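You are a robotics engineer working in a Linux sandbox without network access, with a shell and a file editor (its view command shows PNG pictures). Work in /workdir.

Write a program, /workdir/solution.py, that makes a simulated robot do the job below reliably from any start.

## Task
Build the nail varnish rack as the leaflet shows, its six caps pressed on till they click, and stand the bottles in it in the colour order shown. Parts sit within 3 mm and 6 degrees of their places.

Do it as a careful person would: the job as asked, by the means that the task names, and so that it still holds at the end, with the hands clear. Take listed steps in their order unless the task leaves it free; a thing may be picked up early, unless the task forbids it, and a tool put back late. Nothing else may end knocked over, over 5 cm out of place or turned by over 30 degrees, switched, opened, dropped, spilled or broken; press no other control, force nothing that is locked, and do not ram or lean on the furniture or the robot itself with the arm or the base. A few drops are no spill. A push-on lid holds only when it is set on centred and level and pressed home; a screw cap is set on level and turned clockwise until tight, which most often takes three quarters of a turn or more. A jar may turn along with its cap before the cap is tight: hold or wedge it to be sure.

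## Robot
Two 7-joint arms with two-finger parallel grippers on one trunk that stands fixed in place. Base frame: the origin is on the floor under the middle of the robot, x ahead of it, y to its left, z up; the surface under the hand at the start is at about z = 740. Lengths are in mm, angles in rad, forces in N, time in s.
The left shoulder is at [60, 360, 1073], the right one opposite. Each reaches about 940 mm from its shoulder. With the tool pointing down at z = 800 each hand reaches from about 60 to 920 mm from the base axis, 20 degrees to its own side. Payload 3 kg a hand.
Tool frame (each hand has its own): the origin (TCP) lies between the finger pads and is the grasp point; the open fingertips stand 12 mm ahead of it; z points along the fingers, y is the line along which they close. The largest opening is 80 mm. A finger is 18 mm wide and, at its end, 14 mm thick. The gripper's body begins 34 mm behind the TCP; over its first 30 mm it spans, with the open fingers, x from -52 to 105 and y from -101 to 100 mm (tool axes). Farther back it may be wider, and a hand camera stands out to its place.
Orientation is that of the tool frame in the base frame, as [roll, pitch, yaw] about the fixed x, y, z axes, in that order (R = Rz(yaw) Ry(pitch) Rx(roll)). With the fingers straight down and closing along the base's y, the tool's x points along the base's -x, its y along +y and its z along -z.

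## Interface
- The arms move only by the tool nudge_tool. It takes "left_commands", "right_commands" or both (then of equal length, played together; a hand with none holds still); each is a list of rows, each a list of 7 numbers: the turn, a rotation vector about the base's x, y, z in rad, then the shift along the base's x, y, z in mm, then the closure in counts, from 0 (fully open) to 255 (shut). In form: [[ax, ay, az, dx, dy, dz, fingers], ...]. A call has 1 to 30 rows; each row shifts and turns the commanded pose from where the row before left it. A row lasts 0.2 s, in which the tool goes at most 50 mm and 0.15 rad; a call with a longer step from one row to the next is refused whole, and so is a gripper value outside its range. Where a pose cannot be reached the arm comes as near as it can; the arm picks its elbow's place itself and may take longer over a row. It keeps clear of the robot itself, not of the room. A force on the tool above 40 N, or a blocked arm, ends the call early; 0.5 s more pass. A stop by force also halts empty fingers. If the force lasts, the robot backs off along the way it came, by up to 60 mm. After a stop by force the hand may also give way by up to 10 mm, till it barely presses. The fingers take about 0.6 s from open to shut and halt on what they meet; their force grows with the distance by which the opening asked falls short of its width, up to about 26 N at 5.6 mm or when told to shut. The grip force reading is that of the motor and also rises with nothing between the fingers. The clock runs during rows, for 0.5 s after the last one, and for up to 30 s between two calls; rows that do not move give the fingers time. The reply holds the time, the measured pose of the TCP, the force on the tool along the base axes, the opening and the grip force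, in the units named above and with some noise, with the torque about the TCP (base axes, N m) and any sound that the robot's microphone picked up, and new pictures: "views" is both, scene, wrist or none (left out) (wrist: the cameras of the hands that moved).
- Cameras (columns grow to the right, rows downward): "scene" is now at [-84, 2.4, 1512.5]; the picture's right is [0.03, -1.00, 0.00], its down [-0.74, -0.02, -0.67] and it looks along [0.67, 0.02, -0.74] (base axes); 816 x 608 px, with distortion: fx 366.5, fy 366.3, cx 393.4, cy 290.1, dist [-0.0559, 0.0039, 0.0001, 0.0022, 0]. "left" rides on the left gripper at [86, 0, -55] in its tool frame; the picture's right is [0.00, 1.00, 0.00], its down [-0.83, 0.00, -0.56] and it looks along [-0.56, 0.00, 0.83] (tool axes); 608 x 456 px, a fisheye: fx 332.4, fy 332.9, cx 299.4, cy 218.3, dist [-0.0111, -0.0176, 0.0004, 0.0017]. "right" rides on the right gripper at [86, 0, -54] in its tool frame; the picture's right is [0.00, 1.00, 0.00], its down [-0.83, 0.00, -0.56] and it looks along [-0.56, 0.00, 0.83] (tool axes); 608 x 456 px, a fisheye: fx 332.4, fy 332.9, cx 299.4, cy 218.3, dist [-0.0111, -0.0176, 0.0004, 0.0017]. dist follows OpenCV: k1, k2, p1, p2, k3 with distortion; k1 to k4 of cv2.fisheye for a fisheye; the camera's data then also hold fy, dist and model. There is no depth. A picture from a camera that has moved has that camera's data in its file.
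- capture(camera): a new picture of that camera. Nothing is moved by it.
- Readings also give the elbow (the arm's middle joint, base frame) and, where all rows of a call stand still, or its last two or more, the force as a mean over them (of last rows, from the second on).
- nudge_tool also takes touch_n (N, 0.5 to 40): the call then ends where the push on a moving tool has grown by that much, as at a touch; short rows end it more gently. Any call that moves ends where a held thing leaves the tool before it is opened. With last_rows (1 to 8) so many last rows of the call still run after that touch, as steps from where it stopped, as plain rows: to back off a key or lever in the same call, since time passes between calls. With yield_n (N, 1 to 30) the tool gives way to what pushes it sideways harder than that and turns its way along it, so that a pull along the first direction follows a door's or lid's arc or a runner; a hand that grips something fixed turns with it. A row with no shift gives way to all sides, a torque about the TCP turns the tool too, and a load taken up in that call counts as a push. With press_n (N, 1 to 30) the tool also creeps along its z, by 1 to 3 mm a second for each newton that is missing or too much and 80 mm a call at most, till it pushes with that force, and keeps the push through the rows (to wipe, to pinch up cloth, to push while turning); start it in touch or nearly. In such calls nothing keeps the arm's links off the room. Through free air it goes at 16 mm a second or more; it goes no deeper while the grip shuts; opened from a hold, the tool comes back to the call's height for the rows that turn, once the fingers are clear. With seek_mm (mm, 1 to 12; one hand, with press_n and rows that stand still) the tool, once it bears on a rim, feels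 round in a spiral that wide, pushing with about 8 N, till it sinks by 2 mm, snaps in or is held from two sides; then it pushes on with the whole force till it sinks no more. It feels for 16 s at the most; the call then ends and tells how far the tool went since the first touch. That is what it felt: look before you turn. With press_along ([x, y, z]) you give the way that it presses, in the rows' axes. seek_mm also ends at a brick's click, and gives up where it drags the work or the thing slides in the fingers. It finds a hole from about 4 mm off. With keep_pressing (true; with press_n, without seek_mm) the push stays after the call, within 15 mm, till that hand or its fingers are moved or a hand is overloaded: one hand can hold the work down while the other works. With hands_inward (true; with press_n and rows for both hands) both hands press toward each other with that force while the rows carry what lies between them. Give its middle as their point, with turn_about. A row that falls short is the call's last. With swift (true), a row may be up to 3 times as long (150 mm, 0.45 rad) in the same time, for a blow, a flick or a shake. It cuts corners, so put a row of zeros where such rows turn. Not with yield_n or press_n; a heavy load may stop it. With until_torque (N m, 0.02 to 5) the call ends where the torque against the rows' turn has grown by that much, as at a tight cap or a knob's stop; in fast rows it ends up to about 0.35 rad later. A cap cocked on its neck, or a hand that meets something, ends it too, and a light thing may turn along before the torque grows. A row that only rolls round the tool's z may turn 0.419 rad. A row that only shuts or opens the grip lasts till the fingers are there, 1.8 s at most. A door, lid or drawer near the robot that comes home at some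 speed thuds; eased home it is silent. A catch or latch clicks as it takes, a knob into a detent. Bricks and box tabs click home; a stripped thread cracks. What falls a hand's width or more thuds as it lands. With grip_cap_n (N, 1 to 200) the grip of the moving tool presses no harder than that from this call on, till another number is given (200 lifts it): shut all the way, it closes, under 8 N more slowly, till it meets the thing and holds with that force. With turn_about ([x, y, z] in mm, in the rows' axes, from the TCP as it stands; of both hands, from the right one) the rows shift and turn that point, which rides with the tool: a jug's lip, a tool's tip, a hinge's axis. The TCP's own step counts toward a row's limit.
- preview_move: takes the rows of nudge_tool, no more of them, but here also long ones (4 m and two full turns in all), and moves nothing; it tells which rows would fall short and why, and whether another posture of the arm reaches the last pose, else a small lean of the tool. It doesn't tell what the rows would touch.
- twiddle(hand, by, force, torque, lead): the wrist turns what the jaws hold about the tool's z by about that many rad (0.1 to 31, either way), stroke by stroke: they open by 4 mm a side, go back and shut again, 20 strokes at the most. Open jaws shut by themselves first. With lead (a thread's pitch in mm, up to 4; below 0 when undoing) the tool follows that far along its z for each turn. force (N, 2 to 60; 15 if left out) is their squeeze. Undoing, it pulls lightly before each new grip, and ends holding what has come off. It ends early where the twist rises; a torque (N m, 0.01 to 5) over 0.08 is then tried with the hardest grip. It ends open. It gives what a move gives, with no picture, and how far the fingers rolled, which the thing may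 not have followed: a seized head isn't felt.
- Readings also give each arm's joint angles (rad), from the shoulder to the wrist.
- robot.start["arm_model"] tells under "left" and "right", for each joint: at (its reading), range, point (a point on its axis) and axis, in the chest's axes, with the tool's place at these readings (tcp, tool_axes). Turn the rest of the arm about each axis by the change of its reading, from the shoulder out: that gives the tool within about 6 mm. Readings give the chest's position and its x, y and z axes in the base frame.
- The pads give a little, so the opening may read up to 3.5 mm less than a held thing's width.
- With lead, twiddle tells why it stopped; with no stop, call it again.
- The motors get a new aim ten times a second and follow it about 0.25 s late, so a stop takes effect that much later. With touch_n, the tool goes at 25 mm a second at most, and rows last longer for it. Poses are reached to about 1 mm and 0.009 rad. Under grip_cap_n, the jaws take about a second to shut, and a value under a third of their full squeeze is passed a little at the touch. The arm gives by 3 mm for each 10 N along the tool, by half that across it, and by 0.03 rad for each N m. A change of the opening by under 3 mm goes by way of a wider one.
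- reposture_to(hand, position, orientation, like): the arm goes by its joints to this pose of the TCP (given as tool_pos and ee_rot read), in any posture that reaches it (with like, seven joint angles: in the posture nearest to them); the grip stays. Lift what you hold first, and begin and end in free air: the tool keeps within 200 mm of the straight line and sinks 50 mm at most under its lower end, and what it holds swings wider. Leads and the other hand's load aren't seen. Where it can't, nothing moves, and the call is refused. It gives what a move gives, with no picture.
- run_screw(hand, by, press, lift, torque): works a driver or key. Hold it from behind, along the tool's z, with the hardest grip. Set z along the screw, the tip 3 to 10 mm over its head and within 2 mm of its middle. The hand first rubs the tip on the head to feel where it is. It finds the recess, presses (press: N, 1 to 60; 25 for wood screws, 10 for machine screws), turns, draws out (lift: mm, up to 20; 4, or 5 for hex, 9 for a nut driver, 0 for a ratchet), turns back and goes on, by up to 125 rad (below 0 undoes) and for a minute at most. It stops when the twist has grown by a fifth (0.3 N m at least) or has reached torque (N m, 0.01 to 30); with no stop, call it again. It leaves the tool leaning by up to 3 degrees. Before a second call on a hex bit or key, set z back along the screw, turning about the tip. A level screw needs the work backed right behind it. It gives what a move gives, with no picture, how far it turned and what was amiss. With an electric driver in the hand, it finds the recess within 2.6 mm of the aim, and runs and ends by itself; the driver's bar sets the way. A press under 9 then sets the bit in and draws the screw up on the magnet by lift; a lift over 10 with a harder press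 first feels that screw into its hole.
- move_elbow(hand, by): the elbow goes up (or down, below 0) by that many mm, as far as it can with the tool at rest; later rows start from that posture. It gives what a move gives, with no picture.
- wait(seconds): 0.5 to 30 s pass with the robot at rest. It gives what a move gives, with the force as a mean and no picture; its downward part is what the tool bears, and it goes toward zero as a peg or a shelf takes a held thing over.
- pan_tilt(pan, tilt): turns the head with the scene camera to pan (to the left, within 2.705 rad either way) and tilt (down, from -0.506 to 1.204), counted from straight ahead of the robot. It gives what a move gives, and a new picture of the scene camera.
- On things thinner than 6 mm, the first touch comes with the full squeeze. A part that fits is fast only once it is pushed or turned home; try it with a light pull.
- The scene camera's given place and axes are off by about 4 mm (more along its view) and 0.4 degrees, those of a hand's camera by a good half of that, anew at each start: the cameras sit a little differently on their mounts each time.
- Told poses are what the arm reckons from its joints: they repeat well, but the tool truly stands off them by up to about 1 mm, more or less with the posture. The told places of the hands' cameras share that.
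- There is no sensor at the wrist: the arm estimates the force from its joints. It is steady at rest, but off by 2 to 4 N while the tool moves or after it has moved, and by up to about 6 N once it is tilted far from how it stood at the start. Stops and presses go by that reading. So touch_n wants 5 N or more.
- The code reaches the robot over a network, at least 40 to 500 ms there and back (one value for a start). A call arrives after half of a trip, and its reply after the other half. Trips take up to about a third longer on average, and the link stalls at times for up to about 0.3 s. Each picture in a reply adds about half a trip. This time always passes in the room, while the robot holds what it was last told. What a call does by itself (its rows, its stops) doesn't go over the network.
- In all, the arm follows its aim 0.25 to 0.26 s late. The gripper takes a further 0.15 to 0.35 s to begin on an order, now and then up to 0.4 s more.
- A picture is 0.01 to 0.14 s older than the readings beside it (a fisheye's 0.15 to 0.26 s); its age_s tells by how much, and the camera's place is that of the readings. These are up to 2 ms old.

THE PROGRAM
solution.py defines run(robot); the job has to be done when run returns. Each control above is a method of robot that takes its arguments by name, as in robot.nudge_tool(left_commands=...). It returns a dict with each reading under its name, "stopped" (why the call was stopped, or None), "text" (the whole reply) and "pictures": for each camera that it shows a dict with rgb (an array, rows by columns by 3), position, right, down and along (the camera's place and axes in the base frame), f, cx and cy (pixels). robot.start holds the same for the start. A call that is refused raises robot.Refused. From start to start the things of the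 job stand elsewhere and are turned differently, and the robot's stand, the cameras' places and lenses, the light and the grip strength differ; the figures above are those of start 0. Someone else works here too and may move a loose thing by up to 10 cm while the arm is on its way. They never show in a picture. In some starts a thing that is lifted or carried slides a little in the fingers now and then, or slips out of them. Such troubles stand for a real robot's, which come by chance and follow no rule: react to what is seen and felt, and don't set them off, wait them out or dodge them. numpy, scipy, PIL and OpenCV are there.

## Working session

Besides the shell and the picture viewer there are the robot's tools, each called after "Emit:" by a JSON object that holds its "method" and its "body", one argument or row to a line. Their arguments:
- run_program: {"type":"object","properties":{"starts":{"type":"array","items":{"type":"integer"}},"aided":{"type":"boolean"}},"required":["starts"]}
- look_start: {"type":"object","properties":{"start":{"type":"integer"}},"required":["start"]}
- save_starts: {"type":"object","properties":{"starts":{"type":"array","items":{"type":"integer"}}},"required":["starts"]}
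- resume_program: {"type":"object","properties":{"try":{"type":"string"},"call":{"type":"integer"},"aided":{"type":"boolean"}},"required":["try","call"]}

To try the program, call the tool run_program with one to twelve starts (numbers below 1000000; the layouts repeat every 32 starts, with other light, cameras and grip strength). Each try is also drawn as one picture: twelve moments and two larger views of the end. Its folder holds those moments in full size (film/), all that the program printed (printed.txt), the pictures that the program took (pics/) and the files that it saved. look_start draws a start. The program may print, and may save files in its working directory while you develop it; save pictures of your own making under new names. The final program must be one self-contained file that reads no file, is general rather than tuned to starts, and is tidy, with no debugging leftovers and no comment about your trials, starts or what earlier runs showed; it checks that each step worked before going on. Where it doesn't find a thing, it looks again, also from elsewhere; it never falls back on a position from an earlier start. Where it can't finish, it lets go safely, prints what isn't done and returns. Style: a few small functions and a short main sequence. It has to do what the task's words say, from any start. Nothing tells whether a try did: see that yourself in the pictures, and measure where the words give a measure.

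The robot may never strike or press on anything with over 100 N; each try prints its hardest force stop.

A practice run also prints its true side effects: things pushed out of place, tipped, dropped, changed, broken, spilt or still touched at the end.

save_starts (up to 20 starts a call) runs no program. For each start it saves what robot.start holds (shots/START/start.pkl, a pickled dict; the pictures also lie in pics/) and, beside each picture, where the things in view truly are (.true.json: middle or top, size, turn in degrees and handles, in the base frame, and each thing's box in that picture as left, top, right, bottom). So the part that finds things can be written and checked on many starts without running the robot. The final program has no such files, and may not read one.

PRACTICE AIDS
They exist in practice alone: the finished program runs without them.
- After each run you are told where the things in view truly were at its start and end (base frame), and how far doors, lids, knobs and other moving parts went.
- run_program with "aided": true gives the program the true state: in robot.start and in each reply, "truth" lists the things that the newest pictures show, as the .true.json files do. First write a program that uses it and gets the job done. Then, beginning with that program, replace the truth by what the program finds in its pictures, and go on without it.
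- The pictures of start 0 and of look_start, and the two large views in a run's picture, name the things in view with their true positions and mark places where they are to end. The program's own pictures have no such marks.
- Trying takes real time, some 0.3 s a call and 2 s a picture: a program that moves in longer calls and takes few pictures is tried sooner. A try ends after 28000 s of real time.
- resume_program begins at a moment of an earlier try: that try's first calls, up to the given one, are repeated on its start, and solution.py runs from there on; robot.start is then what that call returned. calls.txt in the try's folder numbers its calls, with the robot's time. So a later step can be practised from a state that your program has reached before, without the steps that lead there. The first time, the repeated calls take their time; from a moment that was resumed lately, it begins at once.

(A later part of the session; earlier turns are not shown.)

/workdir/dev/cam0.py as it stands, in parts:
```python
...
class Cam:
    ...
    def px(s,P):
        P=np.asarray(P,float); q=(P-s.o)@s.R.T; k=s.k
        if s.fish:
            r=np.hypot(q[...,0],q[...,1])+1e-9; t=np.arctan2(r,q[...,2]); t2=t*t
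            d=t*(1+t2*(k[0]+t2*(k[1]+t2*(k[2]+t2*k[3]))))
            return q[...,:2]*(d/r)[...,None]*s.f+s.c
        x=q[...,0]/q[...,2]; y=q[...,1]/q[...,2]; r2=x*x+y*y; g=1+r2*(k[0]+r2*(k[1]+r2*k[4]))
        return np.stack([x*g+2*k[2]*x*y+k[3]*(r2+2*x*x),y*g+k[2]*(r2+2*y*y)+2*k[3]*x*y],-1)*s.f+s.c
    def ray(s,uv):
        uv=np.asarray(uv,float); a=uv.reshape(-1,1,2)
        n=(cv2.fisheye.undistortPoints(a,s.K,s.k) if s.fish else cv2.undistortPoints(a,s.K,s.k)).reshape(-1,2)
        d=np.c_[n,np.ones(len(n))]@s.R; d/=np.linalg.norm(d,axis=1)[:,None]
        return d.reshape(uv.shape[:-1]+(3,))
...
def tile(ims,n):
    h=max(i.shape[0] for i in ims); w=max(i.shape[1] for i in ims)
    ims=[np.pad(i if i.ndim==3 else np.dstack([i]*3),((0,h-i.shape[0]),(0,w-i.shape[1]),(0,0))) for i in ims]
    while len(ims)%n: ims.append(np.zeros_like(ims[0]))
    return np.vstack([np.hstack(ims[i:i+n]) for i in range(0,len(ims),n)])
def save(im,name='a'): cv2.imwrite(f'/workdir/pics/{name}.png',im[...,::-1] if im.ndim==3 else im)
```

Emit:
{"method": "run_program", "body": {
  "starts": [33,38,40,42,45,50,55,57],
  "aided": true
}}

```text
start 33: the program ran to its end; ended at 11 s after 5 calls; force stops 0; side effects: none; picture: runs/008_start33/film.png
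truly, at the start (base frame, mm): rack base middle [648.0, -85.0, 757.0], turned 167.0 degrees; stepped rack side middle [688.0, -228.0, 798.0], turned -90.0 degrees; stepped rack side middle [688.0, -274.0, 798.0], turned -90.0 degrees; rack shelf middle [512.0, 267.0, 752.0], turned -96.0 degrees; red varnish bottle middle [922.0, -163.0, 778.0], turned -10.0 degrees; orange varnish bottle middle [378.0, -244.0, 778.0], turned -96.0 degrees; yellow varnish bottle middle [886.0, -231.0, 778.0], turned -136.0 degrees; rack shelf middle [638.0, 185.0, 752.0], turned -90.0 degrees; green varnish bottle middle [525.0, -244.0, 784.0], turned -27.0 degrees; teal varnish bottle middle [901.0, -398.0, 778.0], turned -109.0 degrees; blue varnish bottle middle [648.0, -527.0, 778.0], turned 26.0 degrees; rack shelf middle [425.0, -33.0, 746.0], turned 79.0 degrees; purple varnish bottle middle [807.0, -247.0, 784.0], turned -28.0 degrees; pink varnish bottle middle [596.0, -338.0, 784.0], turned -60.0 degrees; white varnish bottle middle [848.0, -336.0, 778.0], turned -100.0 degrees; gold end cap middle [685.0, 392.0, 747.0], turned -174.0 degrees
truly, at the end (base frame, mm): rack base middle [648.0, -85.0, 757.0], turned 167.0 degrees; stepped rack side middle [688.0, -228.0, 798.0], turned -90.0 degrees; stepped rack side middle [688.0, -274.0, 798.0], turned -90.0 degrees; rack shelf middle [512.0, 267.0, 752.0], turned -96.0 degrees; red varnish bottle middle [922.0, -163.0, 778.0], turned -10.0 degrees; orange varnish bottle middle [378.0, -244.0, 778.0], turned -96.0 degrees; yellow varnish bottle middle [886.0, -231.0, 778.0], turned -136.0 degrees; rack shelf middle [638.0, 185.0, 752.0], turned -90.0 degrees; green varnish bottle middle [525.0, -244.0, 784.0],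 turned -27.0 degrees; teal varnish bottle middle [901.0, -398.0, 778.0], turned -109.0 degrees; blue varnish bottle middle [648.0, -527.0, 778.0], turned 26.0 degrees; rack shelf middle [425.0, -33.0, 746.0], turned 79.0 degrees; purple varnish bottle middle [807.0, -247.0, 784.0], turned -28.0 degrees; pink varnish bottle middle [596.0, -338.0, 784.0], turned -60.0 degrees; white varnish bottle middle [848.0, -336.0, 778.0], turned -100.0 degrees; gold end cap middle [685.0, 392.0, 747.0], turned -174.0 degrees
[0.112, -0.763, -0.148, 2.669, -0.11, 1.234, 0.044] [-0.019, -0.757, 0.016, 2.672, 0.012, 1.229, -0.007] real 6771.007304191589 17.520092487335205

start 38: the program ran to its end; ended at 13 s after 5 calls; force stops 0; side effects: none; picture: runs/008_start38/film.png
truly, at the start (base frame, mm): rack base middle [662.0, 28.0, 757.0], turned 125.0 degrees; stepped rack side middle [688.0, -128.0, 798.0], turned -90.0 degrees; stepped rack side middle [688.0, -174.0, 798.0], turned -90.0 degrees; rack shelf middle [556.0, 285.0, 752.0], turned -90.0 degrees; red varnish bottle middle [476.0, -41.0, 778.0], turned -95.0 degrees; orange varnish bottle middle [856.0, -153.0, 778.0], turned -97.0 degrees; yellow varnish bottle middle [755.0, -223.0, 784.0], turned -158.0 degrees; rack shelf middle [393.0, 142.0, 746.0], turned -62.0 degrees; green varnish bottle middle [845.0, 36.0, 778.0], turned -51.0 degrees; teal varnish bottle middle [709.0, -311.0, 784.0], turned -58.0 degrees; blue varnish bottle middle [795.0, -280.0, 784.0], turned 100.0 degrees; rack shelf middle [720.0, 285.0, 752.0], turned -90.0 degrees; purple varnish bottle middle [792.0, -436.0, 755.0], turned 4.0 degrees; pink varnish bottle middle [694.0, -483.0, 778.0], turned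 -59.0 degrees; white varnish bottle middle [443.0, -193.0, 778.0], turned -7.0 degrees; gold end cap middle [826.0, 270.0, 750.0], turned 171.0 degrees
truly, at the end (base frame, mm): rack base middle [662.0, 28.0, 757.0], turned 125.0 degrees; stepped rack side middle [688.0, -128.0, 798.0], turned -90.0 degrees; stepped rack side middle [688.0, -174.0, 798.0], turned -90.0 degrees; rack shelf middle [556.0, 285.0, 752.0], turned -90.0 degrees; red varnish bottle middle [476.0, -41.0, 778.0], turned -95.0 degrees; orange varnish bottle middle [856.0, -153.0, 778.0], turned -97.0 degrees; yellow varnish bottle middle [755.0, -223.0, 784.0], turned -158.0 degrees; rack shelf middle [393.0, 142.0, 746.0], turned -62.0 degrees; green varnish bottle middle [845.0, 36.0, 778.0], turned -51.0 degrees; teal varnish bottle middle [709.0, -311.0, 784.0], turned -58.0 degrees; blue varnish bottle middle [795.0, -280.0, 784.0], turned 100.0 degrees; rack shelf middle [720.0, 285.0, 752.0], turned -90.0 degrees; purple varnish bottle middle [792.0, -436.0, 755.0], turned 4.0 degrees; pink varnish bottle middle [694.0, -483.0, 778.0], turned -59.0 degrees; white varnish bottle middle [443.0, -193.0, 778.0], turned -7.0 degrees; gold end cap middle [826.0, 270.0, 750.0], turned 171.0 degrees
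[0.023, -0.756, -0.073, 2.67, -0.054, 1.23, -0.012] [0.024, -0.757, -0.023, 2.674, -0.014, 1.225, 0.01] real 6732.5561101436615 20.13273048400879

start 40: the program ran to its end; ended at 12 s after 5 calls; force stops 0; side effects: none; picture: runs/008_start40/film.png
truly, at the start (base frame, mm): rack base middle [472.0, -102.0, 756.0], turned -98.0 degrees; stepped rack side middle [688.0, -228.0, 798.0], turned -90.0 degrees; stepped rack side middle [688.0, -274.0, 798.0], turned -90.0 degrees; rack shelf middle [717.0, 377.0, 746.0], turned -172.0 degrees; red varnish bottle middle [735.0, -346.0, 784.0], turned -156.0 degrees; orange varnish bottle middle [778.0, -419.0, 784.0], turned -81.0 degrees; yellow varnish bottle middle [457.0, -300.0, 755.0], turned -92.0 degrees; rack shelf middle [699.0, -34.0, 752.0], turned -117.0 degrees; green varnish bottle middle [821.0, -485.0, 778.0], turned 33.0 degrees; teal varnish bottle middle [915.0, -249.0, 778.0], turned 133.0 degrees; blue varnish bottle middle [666.0, -539.0, 778.0], turned -93.0 degrees; rack shelf middle [731.0, 193.0, 752.0], turned -96.0 degrees; purple varnish bottle middle [888.0, -315.0, 755.0], turned 81.0 degrees; pink varnish bottle middle [844.0, -223.0, 778.0], turned 177.0 degrees; white varnish bottle middle [749.0, -538.0, 778.0], turned -95.0 degrees; gold end cap middle [609.0, 95.0, 753.0], turned -126.0 degrees
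truly, at the end (base frame, mm): rack base middle [472.0, -102.0, 756.0], turned -98.0 degrees; stepped rack side middle [688.0, -228.0, 798.0], turned -90.0 degrees; stepped rack side middle [688.0, -274.0, 798.0], turned -90.0 degrees; rack shelf middle [717.0, 377.0, 746.0], turned -172.0 degrees; red varnish bottle middle [735.0, -346.0, 784.0], turned -156.0 degrees; orange varnish bottle middle [778.0, -419.0, 784.0], turned -81.0 degrees; yellow varnish bottle middle [457.0, -300.0, 755.0], turned -92.0 degrees; rack shelf middle [699.0, -34.0, 752.0], turned -117.0 degrees; green varnish bottle middle [821.0, -485.0, 778.0], turned 33.0 degrees; teal varnish bottle middle [915.0, -249.0, 778.0], turned 133.0 degrees; blue varnish bottle middle [666.0, -539.0, 778.0], turned -93.0 degrees; rack shelf middle [731.0, 193.0, 752.0], turned -96.0 degrees; purple varnish bottle middle [888.0, -315.0, 755.0], turned 81.0 degrees; pink varnish bottle middle [844.0, -223.0, 778.0], turned 177.0 degrees; white varnish bottle middle [749.0, -538.0, 778.0], turned -95.0 degrees; gold end cap middle [609.0, 95.0, 753.0], turned -126.0 degrees
[0.155, -0.771, -0.187, 2.672, -0.134, 1.236, 0.061] [-0.066, -0.764, 0.058, 2.677, 0.044, 1.225, -0.044] real 6771.2018847465515 19.223403930664062

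start 42: the program ran to its end; ended at 11 s after 5 calls; force stops 0; side effects: none; picture: runs/008_start42/film.png
truly, at the start (base frame, mm): rack base middle [688.0, 25.0, 757.0], turned -90.0 degrees; stepped rack side middle [688.0, -128.0, 798.0], turned -90.0 degrees; stepped rack side middle [688.0, -174.0, 798.0], turned -90.0 degrees; rack shelf middle [521.0, 108.0, 752.0], turned -113.0 degrees; red varnish bottle middle [897.0, -44.0, 778.0], turned 52.0 degrees; orange varnish bottle middle [793.0, -307.0, 784.0], turned 60.0 degrees; yellow varnish bottle middle [456.0, -110.0, 778.0], turned -177.0 degrees; rack shelf middle [607.0, 374.0, 752.0], turned -110.0 degrees; green varnish bottle middle [800.0, -364.0, 784.0], turned 127.0 degrees; teal varnish bottle middle [710.0, -445.0, 778.0], turned 154.0 degrees; blue varnish bottle middle [883.0, -107.0, 778.0], turned 21.0 degrees; rack shelf middle [720.0, 285.0, 752.0], turned -90.0 degrees; purple varnish bottle middle [671.0, -217.0, 784.0], turned 12.0 degrees; pink varnish bottle middle [563.0, -148.0, 784.0], turned 87.0 degrees; white varnish bottle middle [397.0, -179.0, 778.0], turned 9.0 degrees; gold end cap middle [729.0, 421.0, 748.0], turned -8.0 degrees
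truly, at the end (base frame, mm): rack base middle [688.0, 25.0, 757.0], turned -90.0 degrees; stepped rack side middle [688.0, -128.0, 798.0], turned -90.0 degrees; stepped rack side middle [688.0, -174.0, 798.0], turned -90.0 degrees; rack shelf middle [521.0, 108.0, 752.0], turned -113.0 degrees; red varnish bottle middle [897.0, -44.0, 778.0], turned 52.0 degrees; orange varnish bottle middle [793.0, -307.0, 784.0], turned 60.0 degrees; yellow varnish bottle middle [456.0, -110.0, 778.0], turned -177.0 degrees; rack shelf middle [607.0, 374.0, 752.0], turned -110.0 degrees; green varnish bottle middle [800.0, -364.0, 784.0], turned 127.0 degrees; teal varnish bottle middle [710.0, -445.0, 778.0], turned 154.0 degrees; blue varnish bottle middle [883.0, -107.0, 778.0], turned 21.0 degrees; rack shelf middle [720.0, 285.0, 752.0], turned -90.0 degrees; purple varnish bottle middle [671.0, -217.0, 784.0], turned 12.0 degrees; pink varnish bottle middle [563.0, -148.0, 784.0], turned 87.0 degrees; white varnish bottle middle [397.0, -179.0, 778.0], turned 9.0 degrees; gold end cap middle [729.0, 421.0, 748.0], turned -8.0 degrees
[0.021, -0.756, -0.068, 2.672, -0.052, 1.225, -0.009] [0.024, -0.756, -0.024, 2.674, -0.016, 1.225, 0.016] real 6732.452393770218 21.426105737686157

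start 45: the program ran to its end; ended at 15 s after 5 calls; force stops 0; side effects: none; picture: runs/008_start45/film.png
truly, at the start (base frame, mm): rack base middle [688.0, 125.0, 757.0], turned -90.0 degrees; stepped rack side middle [688.0, -28.0, 798.0], turned -90.0 degrees; stepped rack side middle [688.0, -74.0, 798.0], turned -90.0 degrees; rack shelf middle [429.0, 396.0, 746.0], turned -85.0 degrees; red varnish bottle middle [687.0, -160.0, 784.0], turned 131.0 degrees; orange varnish bottle middle [423.0, 1.0, 778.0], turned -41.0 degrees; yellow varnish bottle middle [591.0, -338.0, 755.0], turned 2.0 degrees; rack shelf middle [547.0, 392.0, 752.0], turned -84.0 degrees; green varnish bottle middle [879.0, -77.0, 755.0], turned 94.0 degrees; teal varnish bottle middle [753.0, -170.0, 784.0], turned -132.0 degrees; blue varnish bottle middle [812.0, -262.0, 784.0], turned 54.0 degrees; rack shelf middle [720.0, 385.0, 752.0], turned -90.0 degrees; purple varnish bottle middle [591.0, -77.0, 784.0], turned 93.0 degrees; pink varnish bottle middle [686.0, -354.0, 778.0], turned -30.0 degrees; white varnish bottle middle [441.0, -38.0, 755.0], turned 91.0 degrees; gold end cap middle [812.0, 215.0, 753.0], turned -78.0 degrees
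truly, at the end (base frame, mm): rack base middle [688.0, 125.0, 757.0], turned -90.0 degrees; stepped rack side middle [688.0, -28.0, 798.0], turned -90.0 degrees; stepped rack side middle [688.0, -74.0, 798.0], turned -90.0 degrees; rack shelf middle [429.0, 396.0, 746.0], turned -85.0 degrees; red varnish bottle middle [687.0, -160.0, 784.0], turned 131.0 degrees; orange varnish bottle middle [423.0, 1.0, 778.0], turned -41.0 degrees; yellow varnish bottle middle [591.0, -338.0, 755.0], turned 2.0 degrees; rack shelf middle [547.0, 392.0, 752.0], turned -84.0 degrees; green varnish bottle middle [879.0, -77.0, 755.0], turned 94.0 degrees; teal varnish bottle middle [753.0, -170.0, 784.0], turned -132.0 degrees; blue varnish bottle middle [812.0, -262.0, 784.0], turned 54.0 degrees; rack shelf middle [720.0, 385.0, 752.0], turned -90.0 degrees; purple varnish bottle middle [591.0, -77.0, 784.0], turned 93.0 degrees; pink varnish bottle middle [686.0, -354.0, 778.0], turned -30.0 degrees; white varnish bottle middle [441.0, -38.0, 755.0], turned 91.0 degrees; gold end cap middle [812.0, 215.0, 753.0], turned -78.0 degrees
[0.044, -0.759, -0.093, 2.67, -0.066, 1.227, 0.0] [0.073, -0.759, -0.063, 2.674, -0.047, 1.227, 0.044] real 6732.184961080551 23.347434997558594

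start 50: the program ran to its end; ended at 14 s after 5 calls; force stops 0; side effects: none; picture: runs/008_start50/film.png
truly, at the start (base frame, mm): rack base middle [598.0, -63.0, 757.0], turned 159.0 degrees; stepped rack side middle [688.0, -228.0, 798.0], turned -90.0 degrees; stepped rack side middle [688.0, -274.0, 798.0], turned -90.0 degrees; rack shelf middle [556.0, 185.0, 752.0], turned -90.0 degrees; red varnish bottle middle [674.0, -537.0, 755.0], turned -178.0 degrees; orange varnish bottle middle [787.0, -173.0, 784.0], turned -135.0 degrees; yellow varnish bottle middle [935.0, -333.0, 778.0], turned -135.0 degrees; rack shelf middle [627.0, 207.0, 752.0], turned -90.0 degrees; green varnish bottle middle [766.0, -100.0, 784.0], turned 49.0 degrees; teal varnish bottle middle [447.0, -402.0, 755.0], turned 88.0 degrees; blue varnish bottle middle [870.0, -80.0, 778.0], turned 172.0 degrees; rack shelf middle [720.0, 185.0, 752.0], turned -90.0 degrees; purple varnish bottle middle [455.0, -340.0, 755.0], turned 89.0 degrees; pink varnish bottle middle [454.0, -281.0, 755.0], turned -87.0 degrees; white varnish bottle middle [607.0, -535.0, 778.0], turned 122.0 degrees; gold end cap middle [731.0, 328.0, 747.0], turned 175.0 degrees
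truly, at the end (base frame, mm): rack base middle [598.0, -63.0, 757.0], turned 159.0 degrees; stepped rack side middle [688.0, -228.0, 798.0], turned -90.0 degrees; stepped rack side middle [688.0, -274.0, 798.0], turned -90.0 degrees; rack shelf middle [556.0, 185.0, 752.0], turned -90.0 degrees; red varnish bottle middle [674.0, -537.0, 755.0], turned -178.0 degrees; orange varnish bottle middle [787.0, -173.0, 784.0], turned -135.0 degrees; yellow varnish bottle middle [935.0, -333.0, 778.0], turned -135.0 degrees; rack shelf middle [627.0, 207.0, 752.0], turned -90.0 degrees; green varnish bottle middle [766.0, -100.0, 784.0], turned 49.0 degrees; teal varnish bottle middle [447.0, -402.0, 755.0], turned 88.0 degrees; blue varnish bottle middle [870.0, -80.0, 778.0], turned 172.0 degrees; rack shelf middle [720.0, 185.0, 752.0], turned -90.0 degrees; purple varnish bottle middle [455.0, -340.0, 755.0], turned 89.0 degrees; pink varnish bottle middle [454.0, -281.0, 755.0], turned -87.0 degrees; white varnish bottle middle [607.0, -535.0, 778.0], turned 122.0 degrees; gold end cap middle [731.0, 328.0, 747.0], turned 175.0 degrees
[0.101, -0.766, -0.141, 2.672, -0.103, 1.232, 0.028] [-0.042, -0.761, 0.037, 2.676, 0.026, 1.225, -0.024] real 6733.152990818024 21.596949338912964

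start 55: the program ran to its end; ended at 12 s after 5 calls; force stops 0; side effects: none; picture: runs/008_start55/film.png
truly, at the start (base frame, mm): rack base middle [688.0, -75.0, 757.0], turned -90.0 degrees; stepped rack side middle [688.0, -228.0, 798.0], turned -90.0 degrees; stepped rack side middle [688.0, -274.0, 798.0], turned -90.0 degrees; rack shelf middle [464.0, 176.0, 750.0], turned 9.0 degrees; red varnish bottle middle [888.0, -177.0, 755.0], turned -88.0 degrees; orange varnish bottle middle [635.0, -463.0, 784.0], turned -132.0 degrees; yellow varnish bottle middle [665.0, -532.0, 778.0], turned 126.0 degrees; rack shelf middle [619.0, 186.0, 752.0], turned 95.0 degrees; green varnish bottle middle [445.0, -114.0, 755.0], turned -97.0 degrees; teal varnish bottle middle [798.0, -352.0, 784.0], turned 52.0 degrees; blue varnish bottle middle [466.0, -285.0, 778.0], turned 155.0 degrees; rack shelf middle [720.0, 185.0, 752.0], turned -90.0 degrees; purple varnish bottle middle [403.0, -80.0, 778.0], turned -102.0 degrees; pink varnish bottle middle [893.0, -241.0, 755.0], turned -91.0 degrees; white varnish bottle middle [547.0, -248.0, 784.0], turned -105.0 degrees; gold end cap middle [780.0, 258.0, 753.0], turned 49.0 degrees
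truly, at the end (base frame, mm): rack base middle [688.0, -75.0, 757.0], turned -90.0 degrees; stepped rack side middle [688.0, -228.0, 798.0], turned -90.0 degrees; stepped rack side middle [688.0, -274.0, 798.0], turned -90.0 degrees; rack shelf middle [464.0, 176.0, 750.0], turned 9.0 degrees; red varnish bottle middle [888.0, -177.0, 755.0], turned -88.0 degrees; orange varnish bottle middle [635.0, -463.0, 784.0], turned -132.0 degrees; yellow varnish bottle middle [665.0, -532.0, 778.0], turned 126.0 degrees; rack shelf middle [619.0, 186.0, 752.0], turned 95.0 degrees; green varnish bottle middle [445.0, -114.0, 755.0], turned -97.0 degrees; teal varnish bottle middle [798.0, -352.0, 784.0], turned 52.0 degrees; blue varnish bottle middle [466.0, -285.0, 778.0], turned 155.0 degrees; rack shelf middle [720.0, 185.0, 752.0], turned -90.0 degrees; purple varnish bottle middle [403.0, -80.0, 778.0], turned -102.0 degrees; pink varnish bottle middle [893.0, -241.0, 755.0], turned -91.0 degrees; white varnish bottle middle [547.0, -248.0, 784.0], turned -105.0 degrees; gold end cap middle [780.0, 258.0, 753.0], turned 49.0 degrees
[0.072, -0.757, -0.115, 2.67, -0.084, 1.23, 0.017] [-0.017, -0.757, 0.014, 2.672, 0.012, 1.229, -0.01] real 6769.005429506302 17.35571265220642

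start 57: the program ran to its end; ended at 12 s after 5 calls; force stops 0; side effects: none; picture: runs/008_start57/film.png
truly, at the start (base frame, mm): rack base middle [853.0, -11.0, 756.0], turned -3.0 degrees; stepped rack side middle [688.0, -128.0, 798.0], turned -90.0 degrees; stepped rack side middle [688.0, -174.0, 798.0], turned -90.0 degrees; rack shelf middle [491.0, 272.0, 751.0], turned 171.0 degrees; red varnish bottle middle [750.0, -335.0, 784.0], turned 47.0 degrees; orange varnish bottle middle [515.0, -456.0, 778.0], turned -91.0 degrees; yellow varnish bottle middle [880.0, -306.0, 755.0], turned -88.0 degrees; rack shelf middle [638.0, 285.0, 752.0], turned -90.0 degrees; green varnish bottle middle [584.0, -114.0, 784.0], turned 53.0 degrees; teal varnish bottle middle [459.0, -350.0, 755.0], turned 93.0 degrees; blue varnish bottle middle [519.0, -248.0, 784.0], turned 24.0 degrees; rack shelf middle [650.0, 67.0, 752.0], turned 64.0 degrees; purple varnish bottle middle [457.0, -37.0, 755.0], turned 84.0 degrees; pink varnish bottle middle [571.0, -234.0, 784.0], turned -66.0 degrees; white varnish bottle middle [653.0, -285.0, 784.0], turned -78.0 degrees; gold end cap middle [808.0, 427.0, 747.0], turned 169.0 degrees
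truly, at the end (base frame, mm): rack base middle [853.0, -11.0, 756.0], turned -3.0 degrees; stepped rack side middle [688.0, -128.0, 798.0], turned -90.0 degrees; stepped rack side middle [688.0, -174.0, 798.0], turned -90.0 degrees; rack shelf middle [491.0, 272.0, 751.0], turned 171.0 degrees; red varnish bottle middle [750.0, -335.0, 784.0], turned 47.0 degrees; orange varnish bottle middle [515.0, -456.0, 778.0], turned -91.0 degrees; yellow varnish bottle middle [880.0, -306.0, 755.0], turned -88.0 degrees; rack shelf middle [638.0, 285.0, 752.0], turned -90.0 degrees; green varnish bottle middle [584.0, -114.0, 784.0], turned 53.0 degrees; teal varnish bottle middle [459.0, -350.0, 755.0], turned 93.0 degrees; blue varnish bottle middle [519.0, -248.0, 784.0], turned 24.0 degrees; rack shelf middle [650.0, 67.0, 752.0], turned 64.0 degrees; purple varnish bottle middle [457.0, -37.0, 755.0], turned 84.0 degrees; pink varnish bottle middle [571.0, -234.0, 784.0], turned -66.0 degrees; white varnish bottle middle [653.0, -285.0, 784.0], turned -78.0 degrees; gold end cap middle [808.0, 427.0, 747.0], turned 169.0 degrees
[0.086, -0.761, -0.122, 2.672, -0.093, 1.229, 0.03] [0.009, -0.761, -0.01, 2.676, -0.007, 1.225, 0.002] real 6769.8170166015625 17.760729551315308
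```

```bash
cd /workdir; ls runs
```

```text
002_start1
004_start0
005_start0
006_start0
007_start0
008_start33
008_start38
008_start40
008_start42
008_start45
008_start50
008_start55
008_start57
```

```bash
cd /workdir; cat > t.py <<'E'
import sys; sys.path.insert(0,'dev')
from cam0 import *
S=pickle.load(open('runs/008_start55/shots.pkl','rb'))
C=[Cam(s) for s in S]
save(tile([s['rgb'][::-1,::-1] for s in S[:8]]+[cv2.resize(S[8]['rgb'],(608,456))],3))
print(S[0]['reply']['text'][-400:])
for r in [33,38,40,42]:
  o=[]
  for s in pickle.load(open(f'runs/008_start{r}/shots.pkl','rb'))[:8]:
    from scipy.spatial.transform import Rotation as Rot
    h=s['hand'];p=s['reply'][h+'_tool_pos'];R=Rot.from_euler('xyz',s['reply'][h+'_ee_rot']).as_matrix()
    o.append(h[0]+str((s['position']-p-R@[85.67,-.15,-54.3]).round(1)))
  print(*o)
E
python3 t.py
```

```text
 80.0
right_grasp_force: 0.1
right_joint angles: [0.161, 0.396, 0.091, 1.74, -0.044, 1.009, 0.265]
right_elbow: [254.0, -321.0, 1333.0]
left joints allow a turn about the tool's z of: [3.84, -2.094]
right joints allow a turn about the tool's z of: [1.92, -4.363]
chest position: [0.3, 0.1, 1073.0]
chest axes: [[1.0, 0.0001, 0.0], [-0.0001, 1.0, 0.0], [0.0, 0.0, 1.0]]
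head pan, tilt: [-0.152, 0.867]
r[ 0.5  0.9 -0. ] l[0.5 0.4 0.4] r[0.4 1.  0.2] l[ 0.4  0.4 -0. ] r[ 0.4  1.  -0.4] l[0.3 0.4 0.1] r[ 0.6  1.2 -0.1] l[0.4 0.5 0.1]
r[-0.7 -0.1 -0. ] l[-0.6 -0.3  0. ] r[-0.8 -0.1  0.1] l[-0.6  0.1  0. ] r[-0.6 -0.3 -0. ] l[-0.4  0.   0.3] r[-0.6 -0.1 -0. ] l[-0.4  0.  -0.1]
r[ 1.  -0.1 -0.4] l[ 0.6 -0.1 -0.2] r[1.2 0.1 0. ] l[ 0.6  0.  -0.1] r[ 1.1 -0.  -0.1] l[ 0.8  0.1 -0.2] r[ 1.1 -0.2  0.1] l[ 1.   0.1 -0.3]
r[0.8 0.1 0. ] l[ 0.6 -0.  -0.2] r[0.9 0.2 0.1] l[1.  0.2 0.2] r[ 0.7 -0.2 -0. ] l[ 0.3 -0.3  0. ] r[ 0.5 -0.   0.1] l[ 0.3 -0.  -0.2]
```

View /workdir/pics/a.png

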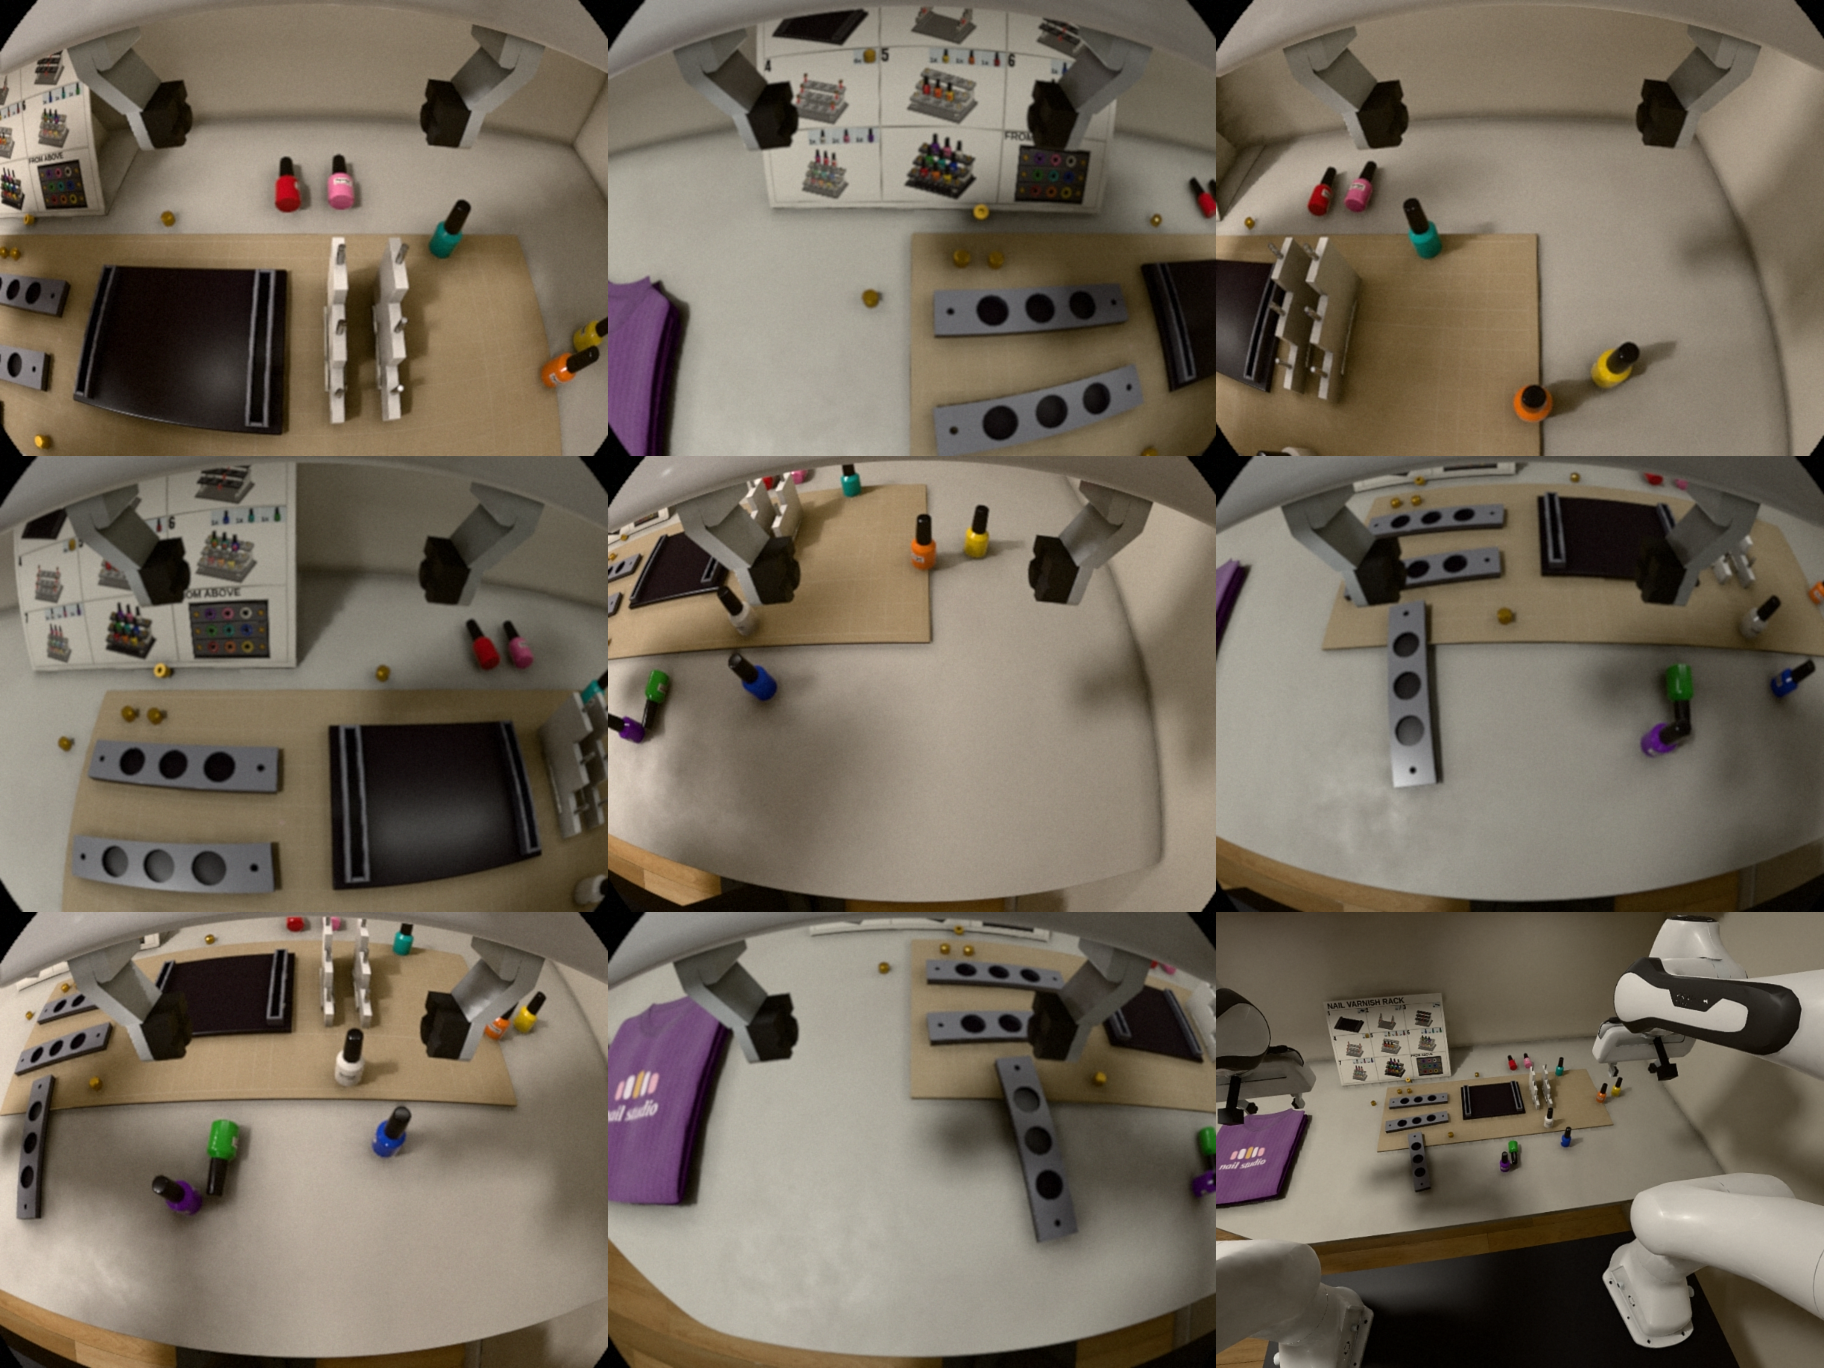

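```bash
cd /workdir; cat > t.py <<'E'
import sys; sys.path.insert(0,'dev')
from cam0 import *
g=lambda im:(255*(im/255.)**.7).astype(np.uint8)
S=[Cam(p) for p in pickle.load(open('runs/004_start0/shots.pkl','rb'))]
def rings(c,o,prof,half,k):
    m=c.px(np.array(o)+[0,0,prof[-1][0]/2]).astype(int); x0,y0=m-half
    im=cv2.resize(g(c.rgb[y0:y0+2*half,x0:x0+2*half]),None,fx=k,fy=k,interpolation=cv2.INTER_CUBIC)
    a=np.linspace(0,6.283,40)
    for z,r in prof:
        for u in c.px(np.array(o)+np.c_[r*np.cos(a),r*np.sin(a),z+0*a]): cv2.circle(im,tuple(((u-[x0,y0]+.5)*k).astype(int)),1,(0,255,0),-1)
    return im[::-1,::-1]
prof=[(0,15),(36,15),(44,8.5),(76,6.5)]
ims=[rings(S[12],[694,-222,746],prof,75,4),rings(S[9],[804,-66,746],prof,75,4),rings(S[6],[715,574,740],[(0,8),(12,8),(14,6)],37,8)]
T=[Cam(p) for p in pickle.load(open('runs/008_start55/shots.pkl','rb'))]
sub=[]
for i,(x,y) in [(0,(29,218)),(1,(981-608,212)),(3,(163,670-456)),(7,(959-608,930-912))]:
    im=np.pad(T[i].rgb[::-1,::-1],((30,30),(30,30),(0,0)))[y+5:y+55,x+5:x+55]; sub.append(cv2.resize(g(im),None,fx=6,fy=6,interpolation=cv2.INTER_CUBIC))
M=np.zeros((3,3));v=np.zeros(3)
for i,(x,y) in [(0,(29,218)),(1,(981-608,212)),(3,(163,670-456))]:
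    d=T[i].ray([607-x,455-y]);Q=np.eye(3)-np.outer(d,d);M+=Q;v+=Q@T[i].o
print(np.linalg.solve(M,v))
ims.append(tile(sub,2))
U=pickle.load(open('runs/007_start0/shots.pkl','rb')); print([u['name'] for u in U])
ims+= [U[i]['rgb'][::-1,::-1] for i in (0,2,4,6,7)]
save(np.vstack([tile(ims[:3],3)[:,:1800],tile(ims[3:6],3)[:,:1800],tile(ims[6:],3)[:,:1800]]))
E
python3 t.py
```

```text
[847.1247071  230.49203429 746.94420711]
['side_over', 'side_over', 'shelf_over', 'shelf_over', 'rack', 'cap_at', 'cap_over', 'cap_on']
```

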